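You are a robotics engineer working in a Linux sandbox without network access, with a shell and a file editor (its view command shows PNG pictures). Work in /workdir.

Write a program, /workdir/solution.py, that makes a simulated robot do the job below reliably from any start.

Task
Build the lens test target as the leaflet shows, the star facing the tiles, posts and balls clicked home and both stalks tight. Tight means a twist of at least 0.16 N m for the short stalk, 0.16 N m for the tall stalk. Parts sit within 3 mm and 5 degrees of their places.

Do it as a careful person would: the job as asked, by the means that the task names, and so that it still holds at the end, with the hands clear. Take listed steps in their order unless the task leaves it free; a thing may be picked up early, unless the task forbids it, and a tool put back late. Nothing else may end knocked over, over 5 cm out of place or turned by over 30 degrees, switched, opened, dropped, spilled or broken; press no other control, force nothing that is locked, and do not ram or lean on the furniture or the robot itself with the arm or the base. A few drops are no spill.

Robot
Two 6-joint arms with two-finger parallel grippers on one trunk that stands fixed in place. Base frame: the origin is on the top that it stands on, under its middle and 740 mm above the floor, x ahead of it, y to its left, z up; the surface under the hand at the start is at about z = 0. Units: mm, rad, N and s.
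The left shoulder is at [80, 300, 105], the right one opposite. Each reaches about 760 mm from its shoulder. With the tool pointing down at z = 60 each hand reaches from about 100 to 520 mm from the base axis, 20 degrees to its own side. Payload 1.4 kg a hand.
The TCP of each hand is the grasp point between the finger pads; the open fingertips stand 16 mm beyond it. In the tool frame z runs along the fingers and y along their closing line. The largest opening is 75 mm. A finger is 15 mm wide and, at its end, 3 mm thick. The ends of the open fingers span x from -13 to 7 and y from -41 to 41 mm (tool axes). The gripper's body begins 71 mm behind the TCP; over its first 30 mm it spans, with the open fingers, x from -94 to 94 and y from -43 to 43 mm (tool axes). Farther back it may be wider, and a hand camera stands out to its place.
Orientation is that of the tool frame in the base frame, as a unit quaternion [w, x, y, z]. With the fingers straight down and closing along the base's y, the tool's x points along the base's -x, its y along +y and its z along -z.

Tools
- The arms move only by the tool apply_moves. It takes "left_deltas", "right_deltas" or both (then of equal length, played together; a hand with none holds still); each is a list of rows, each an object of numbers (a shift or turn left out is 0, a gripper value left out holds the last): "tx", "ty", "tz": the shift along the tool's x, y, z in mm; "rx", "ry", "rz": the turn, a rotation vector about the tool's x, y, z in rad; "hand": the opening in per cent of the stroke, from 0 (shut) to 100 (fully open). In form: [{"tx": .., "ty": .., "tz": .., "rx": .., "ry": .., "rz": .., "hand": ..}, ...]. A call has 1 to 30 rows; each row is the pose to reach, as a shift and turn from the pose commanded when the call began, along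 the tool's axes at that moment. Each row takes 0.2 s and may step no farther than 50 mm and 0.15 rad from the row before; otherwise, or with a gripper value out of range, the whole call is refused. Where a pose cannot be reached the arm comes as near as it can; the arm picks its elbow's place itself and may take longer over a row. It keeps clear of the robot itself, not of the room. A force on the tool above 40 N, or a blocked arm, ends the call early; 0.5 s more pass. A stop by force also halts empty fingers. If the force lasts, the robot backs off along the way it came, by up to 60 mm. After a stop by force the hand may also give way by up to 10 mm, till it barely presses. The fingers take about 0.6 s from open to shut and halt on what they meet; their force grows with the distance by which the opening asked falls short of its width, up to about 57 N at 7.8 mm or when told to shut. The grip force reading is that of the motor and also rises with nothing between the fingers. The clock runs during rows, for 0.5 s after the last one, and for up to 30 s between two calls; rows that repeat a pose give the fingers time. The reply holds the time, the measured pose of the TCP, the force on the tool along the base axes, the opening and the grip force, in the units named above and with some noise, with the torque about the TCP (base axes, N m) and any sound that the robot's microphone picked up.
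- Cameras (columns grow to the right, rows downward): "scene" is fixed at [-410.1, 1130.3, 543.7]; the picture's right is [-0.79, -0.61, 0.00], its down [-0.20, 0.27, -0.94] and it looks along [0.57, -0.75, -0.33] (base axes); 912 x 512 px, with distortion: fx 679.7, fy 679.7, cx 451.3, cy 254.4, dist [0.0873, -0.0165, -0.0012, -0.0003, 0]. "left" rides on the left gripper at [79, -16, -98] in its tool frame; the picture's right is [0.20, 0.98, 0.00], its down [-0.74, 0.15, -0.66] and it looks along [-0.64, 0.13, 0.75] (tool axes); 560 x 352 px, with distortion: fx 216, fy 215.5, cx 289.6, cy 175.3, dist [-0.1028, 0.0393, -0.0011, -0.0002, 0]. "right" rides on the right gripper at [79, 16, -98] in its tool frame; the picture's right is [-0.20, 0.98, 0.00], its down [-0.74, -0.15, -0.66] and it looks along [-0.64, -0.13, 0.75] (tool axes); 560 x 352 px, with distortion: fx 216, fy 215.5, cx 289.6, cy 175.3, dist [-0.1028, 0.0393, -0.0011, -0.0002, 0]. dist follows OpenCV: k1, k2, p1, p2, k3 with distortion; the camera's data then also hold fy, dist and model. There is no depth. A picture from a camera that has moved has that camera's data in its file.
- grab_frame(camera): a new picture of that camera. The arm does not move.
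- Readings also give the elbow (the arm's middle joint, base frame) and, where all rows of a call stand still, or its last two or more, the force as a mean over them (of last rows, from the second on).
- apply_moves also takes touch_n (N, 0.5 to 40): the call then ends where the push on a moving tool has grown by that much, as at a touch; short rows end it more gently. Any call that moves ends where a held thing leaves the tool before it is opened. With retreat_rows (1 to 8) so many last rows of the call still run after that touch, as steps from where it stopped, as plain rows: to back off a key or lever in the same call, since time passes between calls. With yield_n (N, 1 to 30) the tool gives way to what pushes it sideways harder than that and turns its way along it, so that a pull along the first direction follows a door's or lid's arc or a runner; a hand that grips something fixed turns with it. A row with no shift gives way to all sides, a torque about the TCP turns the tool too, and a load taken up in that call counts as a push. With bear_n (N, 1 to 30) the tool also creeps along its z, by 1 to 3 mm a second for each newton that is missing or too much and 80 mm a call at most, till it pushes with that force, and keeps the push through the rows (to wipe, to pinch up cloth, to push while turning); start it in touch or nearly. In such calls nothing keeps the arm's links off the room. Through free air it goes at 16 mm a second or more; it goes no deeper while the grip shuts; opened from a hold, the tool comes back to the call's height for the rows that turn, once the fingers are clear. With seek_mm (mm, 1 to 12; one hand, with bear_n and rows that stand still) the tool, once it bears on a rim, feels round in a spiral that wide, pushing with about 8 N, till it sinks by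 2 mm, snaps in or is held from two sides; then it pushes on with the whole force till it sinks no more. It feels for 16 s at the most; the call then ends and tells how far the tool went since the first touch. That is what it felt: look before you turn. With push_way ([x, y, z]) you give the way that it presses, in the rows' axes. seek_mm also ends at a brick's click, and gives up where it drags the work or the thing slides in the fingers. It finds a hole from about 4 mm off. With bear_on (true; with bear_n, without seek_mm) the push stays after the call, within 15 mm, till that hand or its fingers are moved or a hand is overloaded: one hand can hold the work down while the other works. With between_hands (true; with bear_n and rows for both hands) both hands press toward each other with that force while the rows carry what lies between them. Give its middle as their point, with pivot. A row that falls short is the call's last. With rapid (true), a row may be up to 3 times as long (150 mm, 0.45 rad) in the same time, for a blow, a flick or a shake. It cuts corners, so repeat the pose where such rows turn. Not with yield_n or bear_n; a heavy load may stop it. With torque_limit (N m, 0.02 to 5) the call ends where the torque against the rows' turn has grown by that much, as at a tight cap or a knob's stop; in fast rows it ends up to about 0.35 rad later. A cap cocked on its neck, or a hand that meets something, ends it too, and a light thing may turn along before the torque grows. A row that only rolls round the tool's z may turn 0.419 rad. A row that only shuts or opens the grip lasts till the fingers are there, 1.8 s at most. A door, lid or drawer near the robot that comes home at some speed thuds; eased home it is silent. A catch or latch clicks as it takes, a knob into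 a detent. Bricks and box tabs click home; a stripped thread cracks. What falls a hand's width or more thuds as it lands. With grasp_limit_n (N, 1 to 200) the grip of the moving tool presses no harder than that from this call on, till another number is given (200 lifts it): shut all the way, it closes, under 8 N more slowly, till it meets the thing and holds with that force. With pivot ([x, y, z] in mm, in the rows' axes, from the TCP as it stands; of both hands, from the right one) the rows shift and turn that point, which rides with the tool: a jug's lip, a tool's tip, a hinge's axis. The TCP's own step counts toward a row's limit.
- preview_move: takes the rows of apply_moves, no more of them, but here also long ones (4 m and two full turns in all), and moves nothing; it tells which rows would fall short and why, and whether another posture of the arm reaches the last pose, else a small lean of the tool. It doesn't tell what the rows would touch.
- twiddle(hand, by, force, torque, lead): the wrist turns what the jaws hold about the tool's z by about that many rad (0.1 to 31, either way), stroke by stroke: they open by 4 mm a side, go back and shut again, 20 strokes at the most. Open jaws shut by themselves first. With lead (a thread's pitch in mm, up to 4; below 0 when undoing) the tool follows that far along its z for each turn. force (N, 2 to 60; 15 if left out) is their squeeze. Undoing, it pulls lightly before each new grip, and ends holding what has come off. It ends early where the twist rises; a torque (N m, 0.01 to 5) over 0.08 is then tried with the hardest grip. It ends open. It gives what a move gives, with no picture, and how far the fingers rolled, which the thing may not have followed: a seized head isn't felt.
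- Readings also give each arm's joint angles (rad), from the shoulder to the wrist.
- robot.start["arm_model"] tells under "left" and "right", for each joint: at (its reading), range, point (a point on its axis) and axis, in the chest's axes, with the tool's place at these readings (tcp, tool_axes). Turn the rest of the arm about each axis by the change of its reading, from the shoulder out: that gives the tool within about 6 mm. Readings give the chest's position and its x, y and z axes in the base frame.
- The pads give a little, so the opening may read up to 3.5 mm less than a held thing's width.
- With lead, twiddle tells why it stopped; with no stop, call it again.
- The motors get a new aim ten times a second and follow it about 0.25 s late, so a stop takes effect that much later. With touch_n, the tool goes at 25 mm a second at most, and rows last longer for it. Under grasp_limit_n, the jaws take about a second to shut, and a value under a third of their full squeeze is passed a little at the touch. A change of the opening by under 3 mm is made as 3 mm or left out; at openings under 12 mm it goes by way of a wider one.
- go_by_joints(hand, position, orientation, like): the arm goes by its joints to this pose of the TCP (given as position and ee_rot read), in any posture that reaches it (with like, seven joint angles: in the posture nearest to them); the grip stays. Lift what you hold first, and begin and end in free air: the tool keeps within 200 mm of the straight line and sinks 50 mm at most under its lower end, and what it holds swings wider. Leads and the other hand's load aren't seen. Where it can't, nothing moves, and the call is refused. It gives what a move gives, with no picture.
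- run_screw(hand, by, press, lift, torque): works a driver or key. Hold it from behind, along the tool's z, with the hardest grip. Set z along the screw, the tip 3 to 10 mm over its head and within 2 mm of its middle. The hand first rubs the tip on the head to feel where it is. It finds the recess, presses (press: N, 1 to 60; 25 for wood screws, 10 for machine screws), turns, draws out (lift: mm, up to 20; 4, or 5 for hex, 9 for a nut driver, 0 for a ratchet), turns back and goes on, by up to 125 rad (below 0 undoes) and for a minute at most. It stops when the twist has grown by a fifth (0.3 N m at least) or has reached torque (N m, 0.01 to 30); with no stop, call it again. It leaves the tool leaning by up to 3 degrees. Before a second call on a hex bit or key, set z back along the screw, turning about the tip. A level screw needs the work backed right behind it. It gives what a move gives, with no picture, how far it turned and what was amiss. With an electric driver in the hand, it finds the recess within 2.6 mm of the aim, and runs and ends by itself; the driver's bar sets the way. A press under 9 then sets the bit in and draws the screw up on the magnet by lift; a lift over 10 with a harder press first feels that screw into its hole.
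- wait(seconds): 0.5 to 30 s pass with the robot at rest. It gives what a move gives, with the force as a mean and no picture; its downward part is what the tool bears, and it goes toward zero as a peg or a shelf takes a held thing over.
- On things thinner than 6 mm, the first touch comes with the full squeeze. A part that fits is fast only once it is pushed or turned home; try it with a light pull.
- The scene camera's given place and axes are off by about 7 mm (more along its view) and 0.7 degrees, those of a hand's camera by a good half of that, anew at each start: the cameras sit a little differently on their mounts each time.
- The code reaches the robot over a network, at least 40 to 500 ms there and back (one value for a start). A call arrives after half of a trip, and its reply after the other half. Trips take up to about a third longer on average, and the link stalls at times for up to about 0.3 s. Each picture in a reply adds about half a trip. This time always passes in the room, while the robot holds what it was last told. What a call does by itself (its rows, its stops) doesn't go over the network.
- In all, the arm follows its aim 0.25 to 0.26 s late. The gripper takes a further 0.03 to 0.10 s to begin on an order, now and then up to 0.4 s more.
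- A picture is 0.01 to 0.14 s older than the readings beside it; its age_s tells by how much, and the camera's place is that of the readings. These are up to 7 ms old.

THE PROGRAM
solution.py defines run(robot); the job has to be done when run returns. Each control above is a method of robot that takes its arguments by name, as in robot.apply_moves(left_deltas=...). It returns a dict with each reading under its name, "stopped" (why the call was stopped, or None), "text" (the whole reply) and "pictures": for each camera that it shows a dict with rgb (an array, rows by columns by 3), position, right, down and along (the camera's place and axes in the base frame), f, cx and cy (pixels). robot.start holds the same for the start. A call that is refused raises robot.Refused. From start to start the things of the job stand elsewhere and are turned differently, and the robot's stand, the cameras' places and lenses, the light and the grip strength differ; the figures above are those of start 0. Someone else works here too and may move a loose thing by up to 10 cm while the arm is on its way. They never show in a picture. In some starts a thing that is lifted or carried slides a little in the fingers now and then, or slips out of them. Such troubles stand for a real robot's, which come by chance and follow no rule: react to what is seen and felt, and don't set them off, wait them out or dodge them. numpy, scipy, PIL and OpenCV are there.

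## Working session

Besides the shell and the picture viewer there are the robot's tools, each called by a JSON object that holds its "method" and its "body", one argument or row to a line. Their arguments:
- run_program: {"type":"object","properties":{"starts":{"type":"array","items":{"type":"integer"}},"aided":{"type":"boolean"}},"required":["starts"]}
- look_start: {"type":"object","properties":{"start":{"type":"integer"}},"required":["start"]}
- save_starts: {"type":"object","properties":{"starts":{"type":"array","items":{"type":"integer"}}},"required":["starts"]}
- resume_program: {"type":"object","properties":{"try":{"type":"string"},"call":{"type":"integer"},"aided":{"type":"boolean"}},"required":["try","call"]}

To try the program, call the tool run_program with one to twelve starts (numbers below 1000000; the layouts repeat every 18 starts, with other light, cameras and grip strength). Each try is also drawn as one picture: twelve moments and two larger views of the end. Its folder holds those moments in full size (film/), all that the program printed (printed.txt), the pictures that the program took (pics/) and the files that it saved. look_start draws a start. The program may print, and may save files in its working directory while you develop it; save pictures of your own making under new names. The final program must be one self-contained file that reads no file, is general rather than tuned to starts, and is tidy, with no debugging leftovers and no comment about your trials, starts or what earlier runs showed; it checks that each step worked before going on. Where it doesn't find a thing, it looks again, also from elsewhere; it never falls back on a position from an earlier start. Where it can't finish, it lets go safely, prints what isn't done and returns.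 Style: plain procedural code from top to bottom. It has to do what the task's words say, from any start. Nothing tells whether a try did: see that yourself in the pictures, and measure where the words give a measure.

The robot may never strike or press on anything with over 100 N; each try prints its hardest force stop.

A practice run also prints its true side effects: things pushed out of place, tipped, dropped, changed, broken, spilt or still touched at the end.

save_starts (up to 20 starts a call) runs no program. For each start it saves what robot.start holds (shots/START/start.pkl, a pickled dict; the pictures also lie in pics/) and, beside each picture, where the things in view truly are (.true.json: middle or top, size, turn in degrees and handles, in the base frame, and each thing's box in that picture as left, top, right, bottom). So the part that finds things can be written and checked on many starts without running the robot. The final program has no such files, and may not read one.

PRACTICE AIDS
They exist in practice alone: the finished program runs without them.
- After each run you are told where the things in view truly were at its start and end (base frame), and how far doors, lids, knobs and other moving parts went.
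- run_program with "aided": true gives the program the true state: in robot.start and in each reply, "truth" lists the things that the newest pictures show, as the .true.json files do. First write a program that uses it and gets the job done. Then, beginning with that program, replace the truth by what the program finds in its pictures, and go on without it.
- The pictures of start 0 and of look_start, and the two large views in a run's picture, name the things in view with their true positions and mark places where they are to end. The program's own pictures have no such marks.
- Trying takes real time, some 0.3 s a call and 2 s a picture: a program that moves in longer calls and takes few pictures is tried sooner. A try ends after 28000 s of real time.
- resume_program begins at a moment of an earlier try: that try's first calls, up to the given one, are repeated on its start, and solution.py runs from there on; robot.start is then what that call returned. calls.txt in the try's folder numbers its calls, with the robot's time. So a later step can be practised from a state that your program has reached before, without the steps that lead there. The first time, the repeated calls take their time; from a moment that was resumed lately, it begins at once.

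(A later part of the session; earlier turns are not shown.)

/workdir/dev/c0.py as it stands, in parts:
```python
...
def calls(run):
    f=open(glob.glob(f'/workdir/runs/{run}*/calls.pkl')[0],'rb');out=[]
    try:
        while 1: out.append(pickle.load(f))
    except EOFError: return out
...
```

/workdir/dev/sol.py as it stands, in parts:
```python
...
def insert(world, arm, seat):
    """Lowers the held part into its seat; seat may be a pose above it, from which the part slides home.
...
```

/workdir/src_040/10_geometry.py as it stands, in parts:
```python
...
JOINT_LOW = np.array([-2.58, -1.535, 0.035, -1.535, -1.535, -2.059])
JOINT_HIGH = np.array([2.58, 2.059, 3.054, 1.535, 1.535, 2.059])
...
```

```bash
cd /workdir/dev; cat > /tmp/q.py <<'E'
import sys; sys.path.insert(0,'/workdir/dev')
from c0 import *
cs=calls('040_start82')
for n,k,kw,r in cs[704:716]:
    h='left'
    if k!='apply_moves': continue
    print(n,k,len(kw.get('left_deltas',[])),np.array(r[h+'_position']),np.array(r[h+'_force']),r[h+'_width'],np.round(r[h+'_joint angles'],2).tolist())
    for row in kw.get('left_deltas',[]): print('     ',{a:round(b,2) for a,b in row.items()})
print(JOINT_LOW.tolist(),JOINT_HIGH.tolist())
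E
OMP_NUM_THREADS=1 python3 /tmp/q.py | head -70; sed -n 1,207p ../src/10_geometry.py
```

```text
705 apply_moves 1 [387.6  44.9  74.1] [ 0.7 -0.3 -0.4] 19.6 [0.75, 0.74, 0.0, 1.03, 1.39, 1.6, -0.77]
      {'tx': 0.0, 'ty': 0.0, 'tz': 0.0, 'rx': 0.0, 'ry': 0.0, 'rz': 0.0, 'hand': 26.0}
706 apply_moves 3 [387.5  46.3 104. ] [-3.3  2.6 -1.4] 19.6 [0.74, 0.74, 0.0, 0.9, 1.51, 1.6, -0.76]
      {'tx': 0.95, 'ty': 0.52, 'tz': -9.98, 'rx': 0.0, 'ry': -0.0, 'rz': -0.0}
      {'tx': 1.5, 'ty': 0.67, 'tz': -19.95, 'rx': 0.0, 'ry': -0.0, 'rz': -0.0}
      {'tx': 2.05, 'ty': 0.82, 'tz': -29.92, 'rx': 0.0, 'ry': -0.0, 'rz': -0.0}
708 apply_moves 4 [412.9  14.   77.9] [-12.8   8.   -0.4] 36.3 [0.75, 0.96, 0.0, 0.6, 1.56, 1.59, -0.74]
      {'tx': -7.15, 'ty': 6.22, 'tz': 3.68, 'rx': -0.01, 'ry': -0.01, 'rz': -0.0, 'hand': 48.8}
      {'tx': -21.22, 'ty': 18.24, 'tz': 12.1, 'rx': -0.03, 'ry': -0.04, 'rz': -0.0, 'hand': 48.8}
      {'tx': -34.78, 'ty': 29.46, 'tz': 22.28, 'rx': -0.05, 'ry': -0.05, 'rz': -0.0, 'hand': 48.8}
      {'tx': -41.06, 'ty': 34.53, 'tz': 27.78, 'rx': -0.06, 'ry': -0.06, 'rz': -0.0, 'hand': 48.8}
709 apply_moves 14 [397.   44.6 104.6] [ 8.7 -3.5  0.8] 36.6 [0.52, 0.64, 0.0, 1.09, 1.3, 1.36, 0.53]
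      {'tx': -2.63, 'ty': 7.8, 'tz': 1.33, 'rx': -0.03, 'ry': -0.03, 'rz': -0.04, 'hand': 48.8}
      {'tx': 1.56, 'ty': 7.66, 'tz': 0.06, 'rx': -0.03, 'ry': -0.05, 'rz': -0.14, 'hand': 48.8}
      {'tx': 7.5, 'ty': 4.26, 'tz': -2.15, 'rx': -0.01, 'ry': -0.06, 'rz': -0.26, 'hand': 48.8}
      {'tx': 12.86, 'ty': 0.77, 'tz': -4.49, 'rx': 0.01, 'ry': -0.07, 'rz': -0.38, 'hand': 48.8}
      {'tx': 17.65, 'ty': -2.73, 'tz': -6.95, 'rx': 0.03, 'ry': -0.08, 'rz': -0.51, 'hand': 48.8}
      {'tx': 21.91, 'ty': -6.16, 'tz': -9.55, 'rx': 0.05, 'ry': -0.08, 'rz': -0.63, 'hand': 48.8}
      {'tx': 25.68, 'ty': -9.45, 'tz': -12.28, 'rx': 0.07, 'ry': -0.09, 'rz': -0.75, 'hand': 48.8}
      {'tx': 28.98, 'ty': -12.55, 'tz': -15.14, 'rx': 0.09, 'ry': -0.09, 'rz': -0.87, 'hand': 48.8}
      {'tx': 31.88, 'ty': -15.39, 'tz': -18.11, 'rx': 0.11, 'ry': -0.09, 'rz': -0.99, 'hand': 48.8}
      {'tx': 34.43, 'ty': -17.91, 'tz': -21.18, 'rx': 0.13, 'ry': -0.1, 'rz': -1.11, 'hand': 48.8}
      {'tx': 36.7, 'ty': -20.09, 'tz': -24.35, 'rx': 0.16, 'ry': -0.1, 'rz': -1.23, 'hand': 48.8}
      {'tx': 38.75, 'ty': -21.87, 'tz': -27.58, 'rx': 0.18, 'ry': -0.09, 'rz': -1.35, 'hand': 48.8}
      {'tx': 40.46, 'ty': -23.13, 'tz': -30.54, 'rx': 0.2, 'ry': -0.09, 'rz': -1.46, 'hand': 48.8}
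      {'tx': 41.29, 'ty': -23.63, 'tz': -32.02, 'rx': 0.21, 'ry': -0.09, 'rz': -1.52, 'hand': 48.8}
710 apply_moves 13 [392.8  90.1 141.9] [ 3.7 -2.   1.3] 36.6 [0.3, 0.35, 0.0, 1.45, 1.3, 1.2, 1.76]
      {'tx': 4.48, 'ty': 2.98, 'tz': -3.57, 'rx': -0.01, 'ry': 0.02, 'rz': -0.05, 'hand': 48.8}
      {'tx': 12.72, 'ty': 8.39, 'tz': -10.51, 'rx': -0.04, 'ry': 0.05, 'rz': -0.16, 'hand': 48.8}
      {'tx': 13.27, 'ty': 9.35, 'tz': -14.17, 'rx': -0.02, 'ry': 0.05, 'rz': -0.28, 'hand': 48.8}
      {'tx': 13.4, 'ty': 10.45, 'tz': -17.83, 'rx': -0.01, 'ry': 0.06, 'rz': -0.41, 'hand': 48.8}
      {'tx': 13.13, 'ty': 11.74, 'tz': -21.46, 'rx': 0.0, 'ry': 0.07, 'rz': -0.53, 'hand': 48.8}
      {'tx': 12.49, 'ty': 13.31, 'tz': -25.06, 'rx': 0.01, 'ry': 0.08, 'rz': -0.65, 'hand': 48.8}
      {'tx': 11.52, 'ty': 15.21, 'tz': -28.61, 'rx': 0.02, 'ry': 0.09, 'rz': -0.78, 'hand': 48.8}
      {'tx': 10.27, 'ty': 17.5, 'tz': -32.07, 'rx': 0.03, 'ry': 0.1, 'rz': -0.9, 'hand': 48.8}
      {'tx': 8.8, 'ty': 20.24, 'tz': -35.44, 'rx': 0.04, 'ry': 0.11, 'rz': -1.02, 'hand': 48.8}
      {'tx': 7.18, 'ty': 23.46, 'tz': -38.68, 'rx': 0.05, 'ry': 0.13, 'rz': -1.15, 'hand': 48.8}
      {'tx': 5.46, 'ty': 27.19, 'tz': -41.76, 'rx': 0.06, 'ry': 0.14, 'rz': -1.27, 'hand': 48.8}
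      {'tx': 3.91, 'ty': 31.01, 'tz': -44.39, 'rx': 0.06, 'ry': 0.16, 'rz': -1.38, 'hand': 48.8}
      {'tx': 3.14, 'ty': 33.09, 'tz': -45.65, 'rx': 0.07, 'ry': 0.17, 'rz': -1.44, 'hand': 48.8}
711 apply_moves 4 [397.2  55.7  84.6] [ 2.6 -0.3  2.7] 37.0 [0.37, 0.38, 0.0, 1.67, 0.95, 1.16, 1.83]
      {'tx': 1.95, 'ty': -2.08, 'tz': 11.7, 'rx': 0.0, 'ry': 0.02, 'rz': 0.0, 'hand': 48.8}
      {'tx': 2.86, 'ty': -3.3, 'tz': 35.67, 'rx': 0.0, 'ry': 0.02, 'rz': 0.01, 'hand': 48.8}
      {'tx': 3.35, 'ty': -2.46, 'tz': 59.69, 'rx': 0.0, 'ry': 0.02, 'rz': 0.01, 'hand': 48.8}
      {'tx': 3.49, 'ty': -1.28, 'tz': 71.66, 'rx': 0.0, 'ry': 0.02, 'rz': 0.01, 'hand': 48.8}
713 apply_moves 1 [399.5  66.4  95. ] [ 3.2 -2.9 -3.6] 37.0 [0.35, 0.37, 0.0, 1.63, 1.03, 1.17, 1.81]
      {'tx': -0.0, 'ty': -0.0, 'tz': -20.0, 'rx': 0.0, 'ry': 0.0, 'rz': 0.0}
714 apply_moves 16 [126.9 478.9 214.3] [1.2 1.7 3.1] 36.6 [-1.17, -0.57, 0.0, 1.91, 1.25, 1.62, 0.01]
      {'tx': -13.08, 'ty': -2.56, 'tz': -11.66, 'rx': 0.03, 'ry': -0.01, 'rz': 0.01}
      {'tx': -39.78, 'ty': -5.19, 'tz': -34.79, 'rx': 0.08, 'ry': -0.03, 'rz': 0.04}
      {'tx': -69.98, 'ty': -4.11, 'tz': -60.01, 'rx': 0.14, 'ry': -0.07, 'rz': 0.07}
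      {'tx': -100.31, 'ty': 1.26, 'tz': -84.52, 'rx': 0.19, 'ry': -0.11, 'rz': 0.1}
      {'tx': -130.31, 'ty': 10.95, 'tz': -108.08, 'rx': 0.24, 'ry': -0.17, 'rz': 0.13}
      {'tx': -159.49, 'ty': 24.94, 'tz': -130.48, 'rx': 0.28, 'ry': -0.23, 'rz': 0.16}
      {'tx': -187.36, 'ty': 43.14, 'tz': -151.49, 'rx': 0.31, 'ry': -0.3, 'rz': 0.18}
      {'tx': -213.38, 'ty': 65.39, 'tz': -170.9, 'rx': 0.32, 'ry': -0.38, 'rz': 0.21}
      {'tx': -237.03, 'ty': 91.46, 'tz': -188.51, 'rx': 0.33, 'ry': -0.46, 'rz': 0.22}
      {'tx': -257.78, 'ty': 121.04, 'tz': -204.13, 'rx': 0.32, 'ry': -0.54, 'rz': 0.24}
      {'tx': -275.09, 'ty': 153.74, 'tz': -217.56, 'rx': 0.3, 'ry': -0.63, 'rz': 0.25}
      {'tx': -288.44, 'ty': 189.06, 'tz': -228.65, 'rx': 0.26, 'ry': -0.71, 'rz': 0.26}
      {'tx': -297.34, 'ty': 226.42, 'tz': -237.25, 'rx': 0.2, 'ry': -0.8, 'rz': 0.27}
      {'tx': -301.32, 'ty': 265.12, 'tz': -243.22, 'rx': 0.13, 'ry': -0.87, 'rz': 0.26}
      {'tx': -300.35, 'ty': 300.4, 'tz': -246.27, 'rx': 0.04, 'ry': -0.93, 'rz': 0.26}
      {'tx': -298.17, 'ty': 317.97, 'tz': -246.95, 'rx': -0.0, 'ry': -0.95, 'rz': 0.26}
715 apply_moves 0 [126.6 478.9 214.2] [2.1 1.  1.4] 36.6 [-1.17, -0.57, 0.0, 1.91, 1.25, 1.62, 0.0]
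[-2.58, -1.535, 0.035, -1.535, -1.535, -2.059] [2.58, 2.059, 3.054, 1.535, 1.535, 2.059]
"""Builds the lens test target: tiles, posts, star chart, rail, ramp, stalks and balls, in the leaflet's order.

Poses are 4x4 matrices, lengths are in mm and angles in rad. The hand cameras fit edge models of the
parts; the target base serves as the gauge against which the soft arms' readings are corrected.
"""
import contextlib
import functools
import itertools
from types import SimpleNamespace as Record

import cv2
import numpy as np
from scipy.spatial import ConvexHull
from scipy.spatial.distance import cdist
from scipy.spatial.transform import Rotation

DEG = np.pi / 180
EX, EY, EZ = np.eye(3)
SIDE = {"left": 1, "right": -1}
OTHER = {"left": "right", "right": "left"}


class Failed(Exception):
    """A step did not work; the text says why."""


class NoWay(Failed):
    """An arm has no clear way to a pose, or was held up on it."""


# ---------------------------------------------------------------- poses

def unit(v):
    return v / (np.linalg.norm(v, axis=-1, keepdims=True) + 1e-12)


def turn(rotvec):
    """Rotation matrices of rotation vectors."""
    rotvec = np.asarray(rotvec, float)
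    return Rotation.from_rotvec(rotvec.reshape(-1, 3)).as_matrix().reshape(rotvec.shape[:-1] + (3, 3))


def pose(place=(0, 0, 0), rot=np.eye(3)):
    place = np.asarray(place, float)
    out = np.zeros(np.broadcast_shapes(place.shape[:-1], rot.shape[:-2]) + (4, 4))
    out[..., :3, :3], out[..., :3, 3], out[..., 3, 3] = rot, place, 1
    return out


def spin(axis, angle):
    """Poses turned about an axis through the origin."""
    return pose(rot=turn(np.multiply.outer(angle, axis)))


def inverse(at):
    rot = np.swapaxes(at[..., :3, :3], -1, -2)
    return pose(-(rot @ at[..., :3, 3:])[..., 0], rot)


def carry(at, points):
    """Points given in the frame of a pose, in the outer frame."""
    points = np.asarray(points, float)
    shift = at[..., :3, 3] if points.ndim == 1 else at[..., None, :3, 3]
    return points @ np.swapaxes(at[..., :3, :3], -1, -2) + shift


def nudge(at, step):
    """A pose shifted by step[:3] and turned about its own origin by step[3:], both in outer axes."""
    step = np.asarray(step, float)
    return pose(at[..., :3, 3] + step[..., :3], turn(step[..., 3:]) @ at[..., :3, :3])


def gap(goal, at):
    """The step that nudges one pose onto another."""
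    rot = goal[..., :3, :3] @ np.swapaxes(at[..., :3, :3], -1, -2)
    rotvec = Rotation.from_matrix(rot.reshape(-1, 3, 3)).as_rotvec().reshape(rot.shape[:-2] + (3,))
    return np.concatenate([goal[..., :3, 3] - at[..., :3, 3], rotvec], -1)


def shifted(at, shift):
    return pose(shift) @ at


def swing(start, end):
    """The smallest rotation that takes one direction to another."""
    axis = np.cross(unit(start), unit(end))
    angle = np.arctan2(np.linalg.norm(axis, axis=-1), (unit(start) * unit(end)).sum(-1))
    return turn(unit(axis) * angle[..., None])


def tilt(at):
    return np.arccos(np.clip(at[..., 2, 2], -1, 1))


# ---------------------------------------------------------------- arm kinematics

JOINT_LOW = np.array([-2.58, -1.535, 0.035, -1.535, -1.535, -2.059])
JOINT_HIGH = np.array([2.58, 2.059, 3.054, 1.535, 1.535, 2.059])
WRIST_TO_TCP = np.array([44.0, 0.0, 166.3])
DOWN = np.diag([-1.0, 1.0, -1.0])


def arm_foot(hand):
    return np.array([60.0, 300.0 * SIDE[hand], 0.0])


def arm_chain(hand, joints):
    """Tool pose, and a point and the axis of each joint."""
    yaw, pitch = joints[..., :1], np.cumsum(joints[..., 1:4], -1)[..., None]
    out, across = np.cos(yaw) * EX + np.sin(yaw) * EY, np.cos(yaw) * EY - np.sin(yaw) * EX
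    along = np.sin(pitch) * out[..., None, :] + np.cos(pitch) * EZ
    above = np.sin(pitch) * EZ - np.cos(pitch) * out[..., None, :]
    foot = arm_foot(hand) + 105 * EZ + 0 * out
    shoulder = foot + 20 * out
    elbow = shoulder + 264 * along[..., 0, :]
    knuckle = elbow + 245 * along[..., 1, :] + 60 * above[..., 1, :]
    wrist = knuckle + 74 * along[..., 2, :]
    rot = np.stack([above[..., 2, :], across, -along[..., 2, :]], -1)
    rot = rot @ turn(joints[..., 4:5] * EX) @ turn(joints[..., 5:] * EZ) @ DOWN
    points = np.stack([foot, shoulder, elbow, knuckle, wrist, wrist], -2)
    axes = np.stack([EZ + 0 * out, across, across, across, above[..., 2, :], -rot[..., 2]], -2)
    return pose(wrist + rot @ WRIST_TO_TCP, rot), points, axes


def arm_solve(hand, tool):
    """Joints for tool poses, and how far they keep from their ends (below 0: out of reach)."""
    wrist = carry(tool, -WRIST_TO_TCP) - arm_foot(hand) - 105 * EZ
    yaw = np.arctan2(wrist[..., 1], wrist[..., 0])
    rot = turn(-yaw[..., None] * EZ) @ tool[..., :3, :3] @ DOWN
    pitch = np.arctan2(rot[..., 0, 2], rot[..., 2, 2])
    out = np.hypot(wrist[..., 0], wrist[..., 1]) - 20 + 74 * np.sin(pitch)
    up = wrist[..., 2] + 74 * np.cos(pitch)
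    fore = np.hypot(245, 60)
    stretch = (out ** 2 + up ** 2 - 264 ** 2 - fore ** 2) / (2 * 264 * fore)
    bend = np.arccos(np.clip(stretch, -1, 1))
    shoulder = np.arctan2(out, up) - np.arctan2(fore * np.sin(bend), 264 + fore * np.cos(bend))
    elbow = bend + np.arctan2(60, 245)
    joints = np.stack([yaw, shoulder, elbow, (pitch - shoulder - elbow) % (2 * np.pi) - np.pi,
                       np.arcsin(np.clip(-rot[..., 1, 2], -1, 1)), np.arctan2(rot[..., 1, 0], rot[..., 1, 1])], -1)
    margin = np.minimum(joints - JOINT_LOW, JOINT_HIGH - joints).min(-1)
    return joints, np.minimum(margin, np.minimum(0.4 * (bend - 0.3), 0.5 * (1.35 - np.abs(joints[..., 4]))))


def read_joints(hand, reply):
    angle, side = reply[hand + "_joint angles"], SIDE[hand]
    coarse = np.array([-side * angle[0], angle[1], angle[3], angle[4], side * (angle[5] - np.pi / 2), side * angle[6]])
    tool = arm_chain(hand, coarse)[0]
    tool[:3, 3] = reply[hand + "_position"]
    fine = arm_solve(hand, tool)[0]
    return fine if np.abs(fine - coarse).max() < 0.01 else coarse


# The readings' errors: offset of the arm's foot (6), of the joints (6) and of the gripper (6),
# sag of each joint under its load (6) and play of the first joint (1).
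FAULT_SPREAD = np.r_[8, 8, 3, np.array([0.5, 1, 1, 1, 0.8, 0.8, 2, 2, 2.5]) * DEG, 1.5, 1.5, 1.5,
                     np.array([0.4, 0.4, 0.4, 0.01, 0.1, 0.15, 0.6, 0.7, 0.01, 0.12]) * DEG]


def joint_loads(hand, joints):
    """Rough gravity torques on the joints in N m."""
    tool, points, axes = arm_chain(hand, joints)
    centres = np.concatenate([(points[..., 1:4, :] + points[..., 2:5, :]) / 2,
                              carry(tool, [[-44, 0, -160], [-30, 0, -90]])], -2)
    weights = np.triu(np.ones((6, 5)), -1) * np.array([1.5, 1.0, 0.45, 0.4, 0.7]) * 9.81e-3
    lever = weights @ centres - weights.sum(1)[:, None] * points
    return (np.cross(lever, -EZ) * axes).sum(-1)


def joint_faults(arm, joints, play):
    return arm.fault[6:12] + arm.fault[18:24] * joint_loads(arm.name, joints) + arm.fault[24] * play * np.eye(6)[0]


def mounts(arm):
    """The corrections of the arm's foot (outer frame) and of its gripper (tool frame)."""
    foot = pose(arm_foot(arm.name))
    return nudge(foot, arm.fault[:6]) @ inverse(foot), nudge(np.eye(4), arm.fault[12:18])


def true_tool(arm, joints, play=0.0):
    """Where the tool truly is at these joint readings."""
    foot, gripper = mounts(arm)
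    return foot @ arm_chain(arm.name, joints + joint_faults(arm, joints, play))[0] @ gripper


def joints_for(arm, tool, play=0.0):
    """The joint readings that truly give these tool poses, and their margin."""
    foot, gripper = mounts(arm)
    joints, margin = arm_solve(arm.name, inverse(foot) @ tool @ inverse(gripper))
    joints = joints - joint_faults(arm, joints, play)
    return joints, np.minimum(margin, np.minimum(joints - JOINT_LOW, JOINT_HIGH - joints).min(-1))


def fault_slopes(arm, joints, play, point):
    """How the true pose at a point on the hand changes with each of the faults."""
    tool, points, axes = arm_chain(arm.name, joints + joint_faults(arm, joints, play))

    def hinge(origin, axis):
        return np.hstack([np.cross(axis, point - origin), axis])

    def slide(axis):
        return np.hstack([axis, 0 * axis])

    own, rows = tool[:3, :3].T, hinge(points, axes)
    return np.vstack([slide(np.eye(3)), hinge(arm_foot(arm.name), np.eye(3)), rows, slide(own), hinge(tool[:3, 3], own),
                      rows * joint_loads(arm.name, joints)[:, None], rows[:1] * play]).T
```

```bash
cd /workdir/dev; W=150 ./tr.sh 040_start74 0 130 | head -20; grep -E "found (mirror|grey)|again (mirror|grey)|FIND|plate|TROUBLE" /workdir/runs/040_start74/trace.txt | head -40 | cut -c1-150; ls /workdir/runs/040_start74/pics | head -30 | tr '\n' ' '; cat show.py | head -40; cat ../src/82_hold.py
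```

```text
85 again black tile 0.63 [-0.6 0.5 -1.0 0.8 -0.5 0]
85 again grey tile 0.65 [0.6 -1.8 0.7 -0.3 -0.5 -0.1]
85 again white tile 0.57 [0.3 -1.0 0.5 -1.3 2.6 179.9]
85 again yellow tile 0.78 [0 -1.2 -0.2 -0.1 -0.4 0.2]
85 again purple tile 0.75 [0.7 0.6 -1.4 -0.4 -1.6 -0.2]
85 again teal tile 0.82 [0.6 -0.5 -0.1 0.4 -0.8 0.1]
85 again blue tile 0.79 [0.6 -0.3 -2.4 0.9 -1.8 0.3]
85 again green tile 0.74 [0.5 -1.6 0 -0.8 -0.5 -0.1]
85 again red tile 0.78 [-0.5 0.5 -0.7 -0.1 -0.1 0.3]
85 again rail 0.61 [0.7 3.1 -3.0 2.8 -4.9 0.4]
85 again ramp 0.54 [0.2 0.8 -3.8 0 -0.2 0]
85 again short stalk 0.43 [-0.4 -1.2 -0.4 0.2 0 0]
85 again tall stalk 0.42 [0.5 -1.0 -1.7 -0.2 -0.2 0]
85 again grey ball 0.50 [-0.3 -0.7 -1.2 0.8 -0.7 0.1]
85 == saved black tile
85 PLAN black tile right 0.17 direct [-2.9 0 25.2] [0.2 0 -1.0]
89 spot black tile 0.39 0.79 [2.0 -1.3 -0.8 -0.2 0 -0.4] <v1>
90   settle [-0.6 -0.4 -1.8] [0 0 -0.2]
91    > {'touch_n': 12} F [0.2 0 1.9] w 44.10 
91   settle [0 0.4 0.5] [-0.1 0 0.2]
51 found grey tile 0.66 [228.4 98.5 7.1]
51 found mirror ball 0.14 [275.4 -497.4 19.1]
51 found grey ball 0.50 [275.4 -497.5 19.1]
85 again grey tile 0.65 [0.6 -1.8 0.7 -0.3 -0.5 -0.1]
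85 again grey ball 0.50 [-0.3 -0.7 -1.2 0.8 -0.7 0.1]
85 found mirror ball 0.07 [209.3 651.6 7.4]
771 found mirror ball 0.08 [551.0 709.4 8.9]
771 FIND mirror ball 0 20 False
809 found mirror ball 0.06 [413.3 772.8 19.4]
809 FIND mirror ball 1 16 False
849 found mirror ball 0.06 [191.9 771.6 -6.0]
849 FIND mirror ball 2 17 False
897 found mirror ball 0.08 [389.4 779.0 7.3]
897 FIND mirror ball 3 20 False
908 plate mirror ball 0.08 0.22 [296.5 -411.4 28.6]
908 TROUBLE mirror ball the mirror ball is nowhere to be seen
950 found mirror ball 0.06 [63.3 663.3 15.9]
950 FIND mirror ball 0 18 False
996 found mirror ball 0.08 [298.2 783.6 17.6]
996 FIND mirror ball 1 19 False
1039 found mirror ball 0.09 [596.3 777.7 12.2]
1039 FIND mirror ball 2 18 False
1083 found mirror ball 0.08 [202.6 743.2 5.5]
1083 FIND mirror ball 3 18 False
1091 plate mirror ball 0.04 0.24 [450.4 -182.3 37.2]
1091 TROUBLE mirror ball the mirror ball is nowhere to be seen
1136 found mirror ball 0.05 [211.9 700.7 4.4]
1136 FIND mirror ball 0 19 False
1181 found mirror ball 0.09 [-36.5 537.3 6.6]
1181 FIND mirror ball 1 19 False
1224 found mirror ball 0.08 [198.3 710.8 14.3]
1224 FIND mirror ball 2 18 False
1266 found mirror ball 0.06 [211.1 763.1 0.8]
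1266 FIND mirror ball 3 18 False
1274 plate mirror ball 0.06 0.24 [457.5 -181.2 38.0]
1274 TROUBLE mirror ball the mirror ball is nowhere to be seen
1314 found mirror ball 0.07 [187.5 777.0 15.0]
1314 FIND mirror ball 0 17 False
1356 found mirror ball 0.06 [382.4 778.8 3.5]
1356 FIND mirror ball 1 17 False
000_left.json 000_left.png 000_right.json 000_right.png 000_scene.json 000_scene.png 006_left.json 006_left.png 009_left.json 009_left.png 011_left.json 011_left.png 013_left.json 013_left.png 016_left.json 016_left.png 019_left.json 019_left.png 021_left.json 021_left.png 025_left.json 025_left.png 029_left.json 029_left.png 032_left.json 032_left.png 037_right.json 037_right.png 040_right.json 040_right.png # usage: show.py run v1 v2 ... [-z zoom] [-c cols] [-crop]
import sys,pickle,glob,__main__
import sol
from sol import *
from viz import *
forms={p.name:p.form for p in new_parts()};forms['BASE']=BASE
def load(run,k):
    d,tool,items=pickle.load(open(glob.glob(f'/workdir/runs/{run}*/v/{k}.pkl')[0],'rb'))
    v=Record(**d);v.screens=[(fingers(v.hand,v.width),tool)];v.blockers=[]
    return v,[(forms[f] if isinstance(f,str) else f,at) for f,at in items],tool
if __name__=='__main__':
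    a=sys.argv[2:];z=1.5;c=2;crop=0;raw=False;ks=[]
    while a:
        x=a.pop(0)
        if x=='-z': z=float(a.pop(0))
        elif x=='-c': c=int(a.pop(0))
        elif x=='-crop': crop=int(a.pop(0))
        elif x=='-raw': raw=True
        else: ks.append(x)
    ims=[]
    for k in ks:
        run=sys.argv[1]
        if ':' in k: run,k=k.split(':')
        v,items,tool=load(run,k)
        im=overlay(v,[] if raw else items,z=z,around=carry(items[-1][1],items[-1][0].centre) if crop else None,half=crop,screens=items[-1:] if False else ())
        cv2.putText(im,k,(4,16),0,.6,(255,255,0),2);ims.append(im)
    sheet(ims,c)
# ---------------------------------------------------------------- seeing what a hand holds

def nearest_alike(part, at, other):
    """Of the poses in which the part fills the same place, the one that is turned most like another."""
    if part.form.round_z:
        return pose(at[:3, 3], swing(other[:3, 2], at[:3, 2]) @ other[:3, :3])
    poses = turned_alike(part, at)
    return poses[np.linalg.norm(gap(poses, other)[:, 3:], axis=1).argmin()]


def slides_of(part, tool, at):
    """Poses to which a held part may have swung or slid between the pads: near ones and far ones."""
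    down = tool[:3, :3] @ unit(0.01 * EZ - tool[2, :3] * [1, 0, 1])
    hinge = pose(carry(at, BALL_MIDDLE * EZ) if part.kind == "ball" else tool[:3, 3])
    swung = hinge @ spin(tool[:3, 1], np.array([0, -7, 7, -20, 20, -35, 35, -50, 50]) * DEG) @ inverse(hinge) @ at
    far = swung[3:] if part.kind == "ball" else [shifted(start, slide * down) for start in swung[:3] for slide in (14, 20, 26)]
    return [*swung[:3], *(shifted(at, slide * down) for slide in (-4, 4, 9))], far


def fit_held(world, arm, views, tool):
    """Finds how the part sits in the fingers of a hand at this tool pose, also if it has slid there.
    The hand's own camera sees the chart edge on, which is too little to tell a slide."""
    part, screens, expected = arm.load, known_things(world), tool @ arm.taken
    result = fit_print(views, tool @ arm.grasp, screens) if part.kind == "chart" else None
    if result: trace("print", result.support, result.count, gap(result.at, tool @ arm.grasp) / [1, 1, 1, DEG, DEG, DEG])  # dev
    if result and result.support > 0.7:
        arm.grasp = arm.taken = inverse(tool) @ result.at
        return
    axes = np.kron(np.eye(2), tool[:3, :3])
    held = axes @ belief((2, 0.5, 2), (1, 3, 1)) @ axes.T if len(views) > 1 else belief(0.5, 0.6)
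    result = fit_shape(part.form, tool @ arm.grasp, views, (4, 3, 2, 2), held, expected, screens)
    free = axes @ belief((5, 0.5, 5), (25, 25, 25) if part.kind == "ball" else (1, 10, 1)) @ axes.T
    nears, fars = slides_of(part, tool, expected)
    slid = fits(part.form, nears, views, (7, 5, 3, 2), free, expected, screens) if part.kind != "chart" or len(views) > 1 else result
    if part.kind not in ("tile", "chart"):
        far = fits(part.form, fars, views, (7, 5, 3, 2), free, None, screens)
        trace("far", far.support, gap(far.at, expected) / [1, 1, 1, DEG, DEG, DEG])  # dev
        slid = far if far.support > slid.support + 0.08 else slid
    trace("in hand", result.support, result.count, gap(result.at, expected) / [1, 1, 1, DEG, DEG, DEG], "free", slid.support, gap(slid.at, expected) / [1, 1, 1, DEG, DEG, DEG], view=views[0], items=[(part.form, slid.at), (part.form, result.at)])  # dev
    if slid.support > max(result.support + 0.03 if len(views) > 1 else result.support * 1.15 + 0.08, 0.3):
        result, arm.taken = slid, inverse(tool) @ slid.at
        trace("SLID")  # dev
    arm.grasp = inverse(tool) @ result.at


def gauge(world):
    """The base with the posts and stalks that stand in it."""
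    standing = [part for part in world.parts if part.placed and part.kind in ("post", "stalk")]
    solids = BASE.solids + [moved(piece, part.seat[:3, 3]) for part in standing for piece in part.form.solids]
    return shape(solids, BASE.rims), [(part.form, part.at) for part in world.parts if part.at is not None and part not in standing]


def fit_gauge(world, view):
    """Fits the base in a view: near where the arm's readings put it and, failing that, as if it had been pushed aside."""
    form, screens = gauge(world)
    screens += [(arm.load.form, held_pose(arm)) for arm in world.arms.values() if arm.load]
    middle = world.base @ pose(form.centre)
    lever = carried_over(middle[:3, 3] - view.at[:3, 3])
    doubt = lever @ np.linalg.inv(belief(2, 0.5)) @ lever.T
    result = fit_shape(form, world.base, [view], (6, 4, 3, 2, 2), np.linalg.inv(doubt), None, screens)
    for enough, spread, count in ((0.65, doubt, 10), (0.5, doubt + np.diag([8, 8, 0, 0, 0, 2.5 * DEG]) ** 2, 30)):
        if result.support < enough and (result.count > 150 or spread is doubt):
            starts = nudge(middle, world.dice.multivariate_normal(np.zeros(6), 1.5 * spread, count)) @ pose(-form.centre)
            again = fits(form, [result.at, *starts], [view], (6, 4, 3, 2, 2), np.linalg.inv(spread), world.base, screens)
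            result = again if spread is doubt or again.support > 0.55 else result
    trace("base", result.support, result.count, gap(result.at, world.base) / [1, 1, 1, DEG, DEG, DEG], view=view, items=[(form, result.at)])  # dev
    return result


def move_base(world, views, slide):
    """Slides the base and what stands in it. The mat and what lies on it go along, if the views show that."""
    trace("BASE MOVED", slide / [1, 1, 1, DEG, DEG, DEG])  # dev
    change = nudge(world.base, slide * [1, 1, 0, 0, 0, 1]) @ inverse(world.base)
    stayed, went = (fit_shape(MAT, at, views, (3, 2), belief(1, 0.2), None, [(BASE, change @ world.base)]).support
                    for at in (world.mat, change @ world.mat))
    for part in world.parts:
        if part.at is not None and (part.placed or went > stayed and floor_at(world, part.at[:3, 3]) > 0):
            part.at = change @ part.at
    world.base, world.mat = change @ world.base, change @ world.mat if went > stayed else world.mat
    world.floors = floors_of(world)


def find_base(world):
    """Looks for the base anew after it went astray."""
    views = look_round(world, carry(world.base, 30 * EZ))
    starts = nudge(guess_base(views), world.dice.normal(size=(40, 6)) * [7, 7, 0, 0, 0, 3 * DEG])
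    result = fits(gauge(world)[0], [world.base, *starts], views, (10, 7, 5, 3, 2), belief((15, 15, 0.5), (0.1, 0.1, 6)))
    trace("find base", result.support)  # dev
    if result.support < 0.4:
        raise Failed("the base is nowhere to be seen")
    move_base(world, views, gap(result.at, world.base))
    world.astray = False


def anchor(world, views):
    """Corrects the views' poses by where they show the base, and gives the first one's correction.
    The arms' calibration learns from them."""
    results = [fit_gauge(world, view) for view in views]
    if any(result.count > 200 for result in results) and all(result.support < 0.36 for result in results):
        world.astray = True
        raise Failed("the base is not where it was")
    good = [(view, result) for view, result in zip(views, results) if result.support > 0.55 and result.count > 120]
    slide = np.median([gap(result.at, world.base) for _, result in good] or [np.zeros(6)], 0)
    if np.linalg.norm(slide * [1, 1, 0, 0, 0, 150]) > 4.5:
        move_base(world, views, slide)
    for view, result in good:
        sightings = world.arms[view.hand].sightings
        if all(np.abs(old.joints - view.joints).max() > 0.15 for old in sightings):
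            sightings.append(Record(joints=view.joints, play=view.play, base=world.base, seen=inverse(view.at) @ result.at,
                                    noise=np.linalg.inv(result.info + belief(15, 3))))
    patches = [world.base @ inverse(result.at) if result.support > 0.3 else np.eye(4) for result in results]
    for view, patch in zip(views, patches):
        view.at, view.screens[0] = patch @ view.at, (view.screens[0][0], patch @ view.screens[0][1])
    return patches[0] if views else np.eye(4)
```

{"method": "look_start", "body": {
  "start": 74
}}

```text
clock: 0.0
left_position: [398.4, 297.5, 131.9]
left_ee_rot: [0.001, -0.002, 1.0, -0.003]
left_force: [-0.8, -0.3, -0.5]
left_moment: [-0.02, -0.03, 0.0]
left_width: 75.0
left_grip_force: 0.0
left_joint angles: [0.003, 0.435, 0.0, 1.265, 1.44, 1.566, 0.009]
left_elbow: [191.2, 299.0, 344.0]
right_position: [158.5, -539.8, 131.2]
right_ee_rot: [-0.003, 0.002, 1.0, -0.004]
right_force: [-0.9, -0.6, 0.4]
right_moment: [-0.04, -0.01, 0.02]
right_width: 75.0
right_grip_force: 0.1
right_joint angles: [-1.03, 0.021, 0.0, 1.78, 1.335, 1.58, -1.026]
right_elbow: [73.0, -322.0, 369.1]
chest position: [0.2, 0.1, 105.0]
chest axes: [[1.0, 0.0, 0.0], [0.0, 1.0, 0.0], [0.0, 0.0, 1.0]]
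pictures: runs/041_start74/pics/000_scene.png, runs/041_start74/pics/000_right.png, runs/041_start74/pics/000_left.png
```

View /workdir/runs/041_start74/pics/000_scene.png

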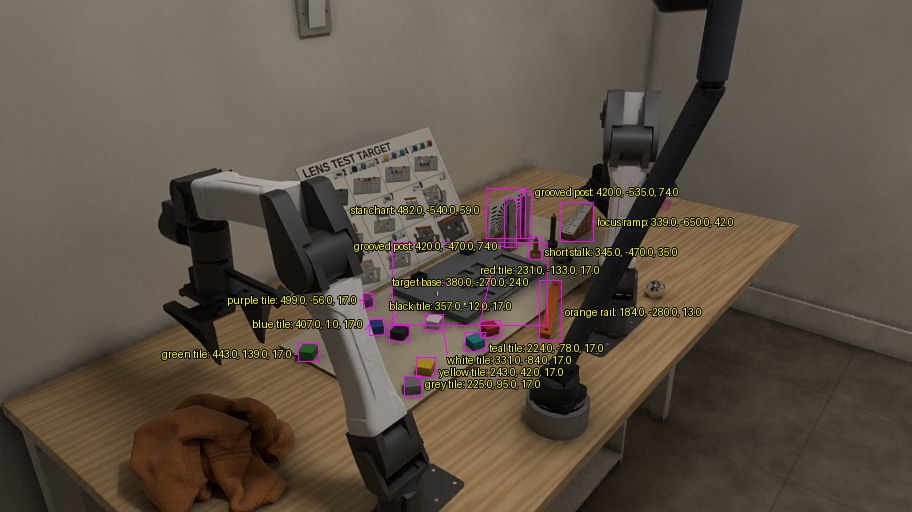

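```bash
cd /workdir/dev; cat mb2.py | head -50; cat viz.py; sed -n 1,138p ../src/40_vision.py; grep -n -A12 "^COLOURS" ../src/*.py
```

```text
from c0 import *
import re
K=shape([globe(y*EY+38*EZ,40) for y in np.linspace(-73,73,13)]+[globe(106*EZ,61)])
G0=[(K,pose(arm_foot(h))) for h in SIDE]+[(POLE,np.eye(4))]
for d in sorted(glob.glob('/workdir/runs/0[2-9]*')):
    run=d.split('/')[-1]
    if len(sys.argv)>1 and not any(a in run for a in sys.argv[1:]): continue
    try: C=calls(run)
    except Exception: continue
    last=None;least=[]
    for n,k,kw,r in C:
        if 'left_width' not in r or k!='apply_moves': continue
        m=re.search(r'(left|right) hand out of reach.*?\((.*?)\)',r.get('text',''))
        hand='left' if 'left_deltas' in kw else 'right'
        j=read_joints(hand,r);tool=arm_chain(hand,j)[0];h=hand_spheres(hand,75)
        S=np.c_[carry(tool,h[:,:3]),h[:,3]]
        G=np.array([distances(f,carry(inverse(at),S[:,:3]),200)-S[:,3] for f,at in G0]);t,i=np.unravel_index(G.argmin(),G.shape)
        s='%d %s gap %.0f to %d by %s at %s'%(n,hand,G.min(),t,h[i].round(),S[i,:3].round())
        if m and 'body' in m[2]:
            if last is None or last<n-2: print(run,'MET',s)
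            last=n
        else: least.append((G.min(),s))
    for g,s in sorted(least)[:1]:
        if g<12: print(run,'   ok',s)
import numpy as np,cv2,sol
from geo import sheet
np.set_printoptions(precision=2,suppress=True,linewidth=170)
def overlay(view,items,z=2,box=None,gain=1.4,around=None,half=70,raw=False,screens=()):
    a=(255*np.clip(view.rgb/255.*gain,0,1)**0.8).astype(np.uint8);o=np.zeros(2)
    if around is not None:
        u=sol.project(view,np.array(around,float))[0].round().astype(int);H,W=a.shape[:2]
        x=int(np.clip(u[0]-half,0,W-2*half));y=int(np.clip(u[1]-half,0,H-2*half));box=(x,y,x+2*half,y+2*half)
    if box: a=a[box[1]:box[3],box[0]:box[2]];o=np.array(box[:2])
    a=np.ascontiguousarray(cv2.resize(a,None,fx=z,fy=z,interpolation=cv2.INTER_CUBIC))
    cols=[(255,0,0),(0,255,0),(0,200,255),(255,0,255),(255,255,0)]
    for k,(form,at) in enumerate(items):
        keep=view.screens
        if raw: view.screens=[]
        P=sol.seen_edges(view,form,at,screens)[0];view.screens=keep
        for p in sol.project(view,sol.carry(at,P))[0]:
            cv2.circle(a,tuple(int(round(x)) for x in ((p-o+.5)*z-.5)*8),4 if z<3 else 7,cols[k%5],-1,cv2.LINE_AA,3)
    return a
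# ---------------------------------------------------------------- fitting shapes to pictures

def make_view(picture):
    axes = np.array([picture["right"], picture["down"], picture["along"]]).T
    return Record(rgb=np.asarray(picture["rgb"], np.uint8), at=pose(picture["position"], Rotation.from_matrix(axes).as_matrix()),
                  lens=np.array([picture["f"], picture.get("fy", picture["f"]), picture["cx"], picture["cy"]], float),
                  bend=np.asarray(picture.get("dist", np.zeros(5)), float), screens=[])


def pixels(view, flat):
    """Pixels of points on the camera's plane at distance 1."""
    k1, k2, p1, p2, k3 = view.bend
    x, y = flat[..., 0], flat[..., 1]
    square = x * x + y * y
    gain = 1 + square * (k1 + square * (k2 + square * k3)) + 2 * (p1 * y + p2 * x)
    return np.stack([x * gain + p2 * square, y * gain + p1 * square], -1) * view.lens[:2] + view.lens[2:]


def project(view, points, border=4):
    """Pixels of points, and which of them lie in the picture."""
    local = (points - view.at[:3, 3]) @ view.at[:3, :3]
    flat = np.clip(local[..., :2] / np.maximum(local[..., 2:], 1), -2, 2)
    spots = pixels(view, flat)
    size = np.array(view.rgb.shape[1::-1])
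    return spots, (local[..., 2] > 15) & ((spots > border) & (spots < size - 1 - border)).all(-1)


def read_at(image, spots):
    """An image's values at any array of pixels."""
    flat = spots.reshape(-1, 2).astype(np.float32)
    padded = np.resize(flat, (len(flat) // 1024 + 1, 1024, 2)) if len(flat) else np.zeros((1, 1, 2), np.float32)
    values = cv2.remap(image, padded, None, cv2.INTER_LINEAR, borderMode=cv2.BORDER_REPLICATE)
    return values.reshape((-1,) + image.shape[2:])[:len(flat)].reshape(spots.shape[:-1] + image.shape[2:]).astype(np.float32)


def unscreened(view, points, screens, grow=1.0):
    """Which points the camera sees past the screens (pairs of shape and pose)."""
    seen = np.ones(len(points), bool)
    for form, at in screens if len(points) else ():
        back = inverse(at)
        seen &= ~screened(form, carry(back, view.at[:3, 3]), carry(back, points), grow)
    return seen


def seen_edges(view, form, at, screens=()):
    """The edge points of a shape that a view should show, in the shape's frame."""
    eye = carry(inverse(at), view.at[:3, 3])
    points, ways, shades, contour = outline(form, eye, view.lens[0])
    keep = np.flatnonzero(project(view, carry(at, points))[1])
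    if len(form.solids) > 1 and len(keep):
        keep = keep[~screened(form, eye, eye + (points[keep] - eye) * (3 if form.silhouette else 1), -0.25)]
    keep = keep[unscreened(view, carry(at, points[keep]), view.screens + list(screens))]
    return points[keep], ways[keep], shades[keep], contour[keep]


def find_edges(view, points, ways, shades, reach):
    """Searches across each expected edge. Gives the normal of the plane through the camera and the edge found,
    scaled so that it measures pixels, and a weight for how clear that edge is."""
    rot, focal = view.at[:3, :3], view.lens[0]
    local, ways = (points - view.at[:3, 3]) @ rot, ways @ rot
    flat = local[:, :2] / local[:, 2:]
    along = unit(ways[:, :2] - flat * ways[:, 2:])
    across = np.c_[-along[:, 1], along[:, 0]]
    offsets = np.arange(-reach - 1.5, reach + 1.51, 0.5)
    grid = across[:, None, None] * offsets[:, None, None] + along[:, None, None] * np.array([-1.2, 0, 1.2])[:, None]
    profile = read_at(view.rgb, pixels(view, flat[:, None, None] + grid / focal)).mean(2)
    slope = (profile[:, 4:] + profile[:, 3:-1] - profile[:, 1:-3] - profile[:, :-4]) / 2
    strength = np.where(shades[:, None] != 0, np.maximum(slope.mean(2) * shades[:, None], 0), np.sqrt((slope ** 2).mean(2)))
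    middle, offsets = strength[:, 1:-1], offsets[3:-3]
    merit = ((middle >= strength[:, :-2]) & (middle > strength[:, 2:])) * np.sqrt(middle) * np.exp(-(offsets / reach) ** 2 / 1.3)
    best, index = merit.argmax(1), np.arange(len(points))
    before, peak, after = (strength[index, best + k] for k in range(3))
    found = offsets[best] + np.clip(0.25 * (before - after) / np.minimum(before - 2 * peak + after, -1e-6), -0.5, 0.5)
    normals = np.c_[across, -(across * flat).sum(1) - found / focal] * focal / local[:, 2:]
    return normals @ rot.T, (merit.max(1) > 0) * np.clip((peak - 2.5) / 7, 0, 1)


def belief(shift, angle):
    """The information of a pose known to so many mm and degrees along the outer axes."""
    return np.diag(1 / np.r_[np.ones(3) * shift, np.ones(3) * angle * DEG] ** 2)


def carried_over(lever):
    """Turns a small step of a pose into the step at a point that lies a lever away."""
    return np.block([[np.eye(3), np.cross(lever, np.eye(3))], [np.zeros((3, 3)), np.eye(3)]])


EDGE_NOISE = 0.7


def fit_shape(form, at, views, reaches, prior, anchor=None, screens=(), slack=0.01):
    """Moves a shape until its edges meet those in the views, searching by each of the reaches (pixels) in turn.

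    The prior ties its middle to the anchor (its first pose, if none is given); slack is how far each camera may lie off.
    The result holds the pose, the information won, the number of edge points in view and the share that was met."""
    anchor = at if anchor is None else anchor
    offsets = np.zeros((len(views), 3))
    result = Record(at=at, info=np.zeros((6, 6)), count=0, support=0.0)
    for reach in reaches:
        looks = []
        for view, offset in zip(views, offsets):
            points, ways, shades, _ = seen_edges(view, form, shifted(at, offset), screens)
            if len(points) > 3:
                normals, weights = find_edges(view, carry(at, points) + offset, ways @ at[:3, :3].T, shades, reach)
                looks.append((points, normals, normals @ view.at[:3, 3], weights, offset))
        if not looks:
            return result
        if form.round_z:
            axis = np.r_[0, 0, 0, at[:3, 2]]
            anchor = pose(anchor[:3, 3], swing(at[:3, 2], anchor[:3, 2]) @ at[:3, :3])
        for _ in range(3):
            lever = carried_over(at[:3, :3] @ form.centre)
            tie = lever.T @ prior @ lever + (1e8 * np.outer(axis, axis) if form.round_z else 0)
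            pull = lever.T @ prior @ gap(anchor @ pose(form.centre), at @ pose(form.centre))
            info, met, updates = 0, [], []
            for points, normals, levels, weights, offset in looks:
                levers = points @ at[:3, :3].T
                misses = ((levers + at[:3, 3] + offset) * normals).sum(1) - levels
                slopes = np.c_[normals, np.cross(levers, normals)]
                trusted = slopes.T * weights / (1 + (2.5 * misses / reach) ** 2) ** 2 / EDGE_NOISE ** 2
                own, push = trusted @ slopes, -trusted @ misses
                give = np.linalg.inv(own[:3, :3] + np.eye(3) / slack ** 2)
                free = give @ (push[:3] - offset / slack ** 2)
                info, pull = info + own - own[:, :3] @ give @ own[:3], pull + push - own[:, :3] @ free
                met.extend(weights * np.exp(-(misses / 0.9) ** 2))
                updates.append((offset, free, give @ own[:3]))
            step = np.linalg.solve(info + tie, pull)
            at = nudge(at, step)
            for offset, free, coupling in updates:
                offset += free - coupling @ step
        result = Record(at=at, info=info, count=len(met), support=np.mean(met))
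    return result


def fits(form, starts, views, reaches, prior, anchor=None, screens=()):
    """The best supported of the fits from several first poses."""
    results = [fit_shape(form, at, views, reaches, prior, anchor, screens) for at in starts]
    return max(results, key=lambda result: result.support)
../src/32_parts.py:17:COLOURS = {
../src/32_parts.py-18-    "mat": ((0, 0, 0, 0), (0.35, 0.025, 0.03, 0.03)),
../src/32_parts.py-19-    "table": ((-0.1, 0.14, -0.19, 0), (0.35, 0.035, 0.045, 0.03)),
../src/32_parts.py-20-    "white": ((0.18, -0.04, 0.11, 0.02), (0.2, 0.04, 0.05, 0.06)),
../src/32_parts.py-21-    "grey": ((-0.45, -0.04, 0.13, 0.02), (0.25, 0.04, 0.06, 0.05)),
../src/32_parts.py-22-    "black": ((-1.4, -0.02, 0.09, 0.08), (0.45, 0.08, 0.13, 0.12)),
../src/32_parts.py-23-    "yellow": ((-0.15, 0.13, -1.4, 0.02), (0.4, 0.08, 0.35, 0.08)),
../src/32_parts.py-24-    "purple": ((-0.9, 0.62, 0.82, 0.04), (0.4, 0.2, 0.25, 0.1)),
../src/32_parts.py-25-    "teal": ((-0.25, -1.15, 0.19, 0.03), (0.4, 0.35, 0.15, 0.1)),
../src/32_parts.py-26-    "blue": ((-0.85, -0.33, 0.85, 0.04), (0.4, 0.18, 0.25, 0.1)),
../src/32_parts.py-27-    "green": ((-0.35, -0.78, -0.53, 0.03), (0.4, 0.25, 0.2, 0.1)),
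../src/32_parts.py-28-    "red": ((-1.1, 1.08, 0.05, 0.04), (0.4, 0.25, 0.18, 0.1)),
../src/32_parts.py-29-    "orange": ((-0.45, 0.59, -0.55, 0.03), (0.35, 0.1, 0.2, 0.08)),
```

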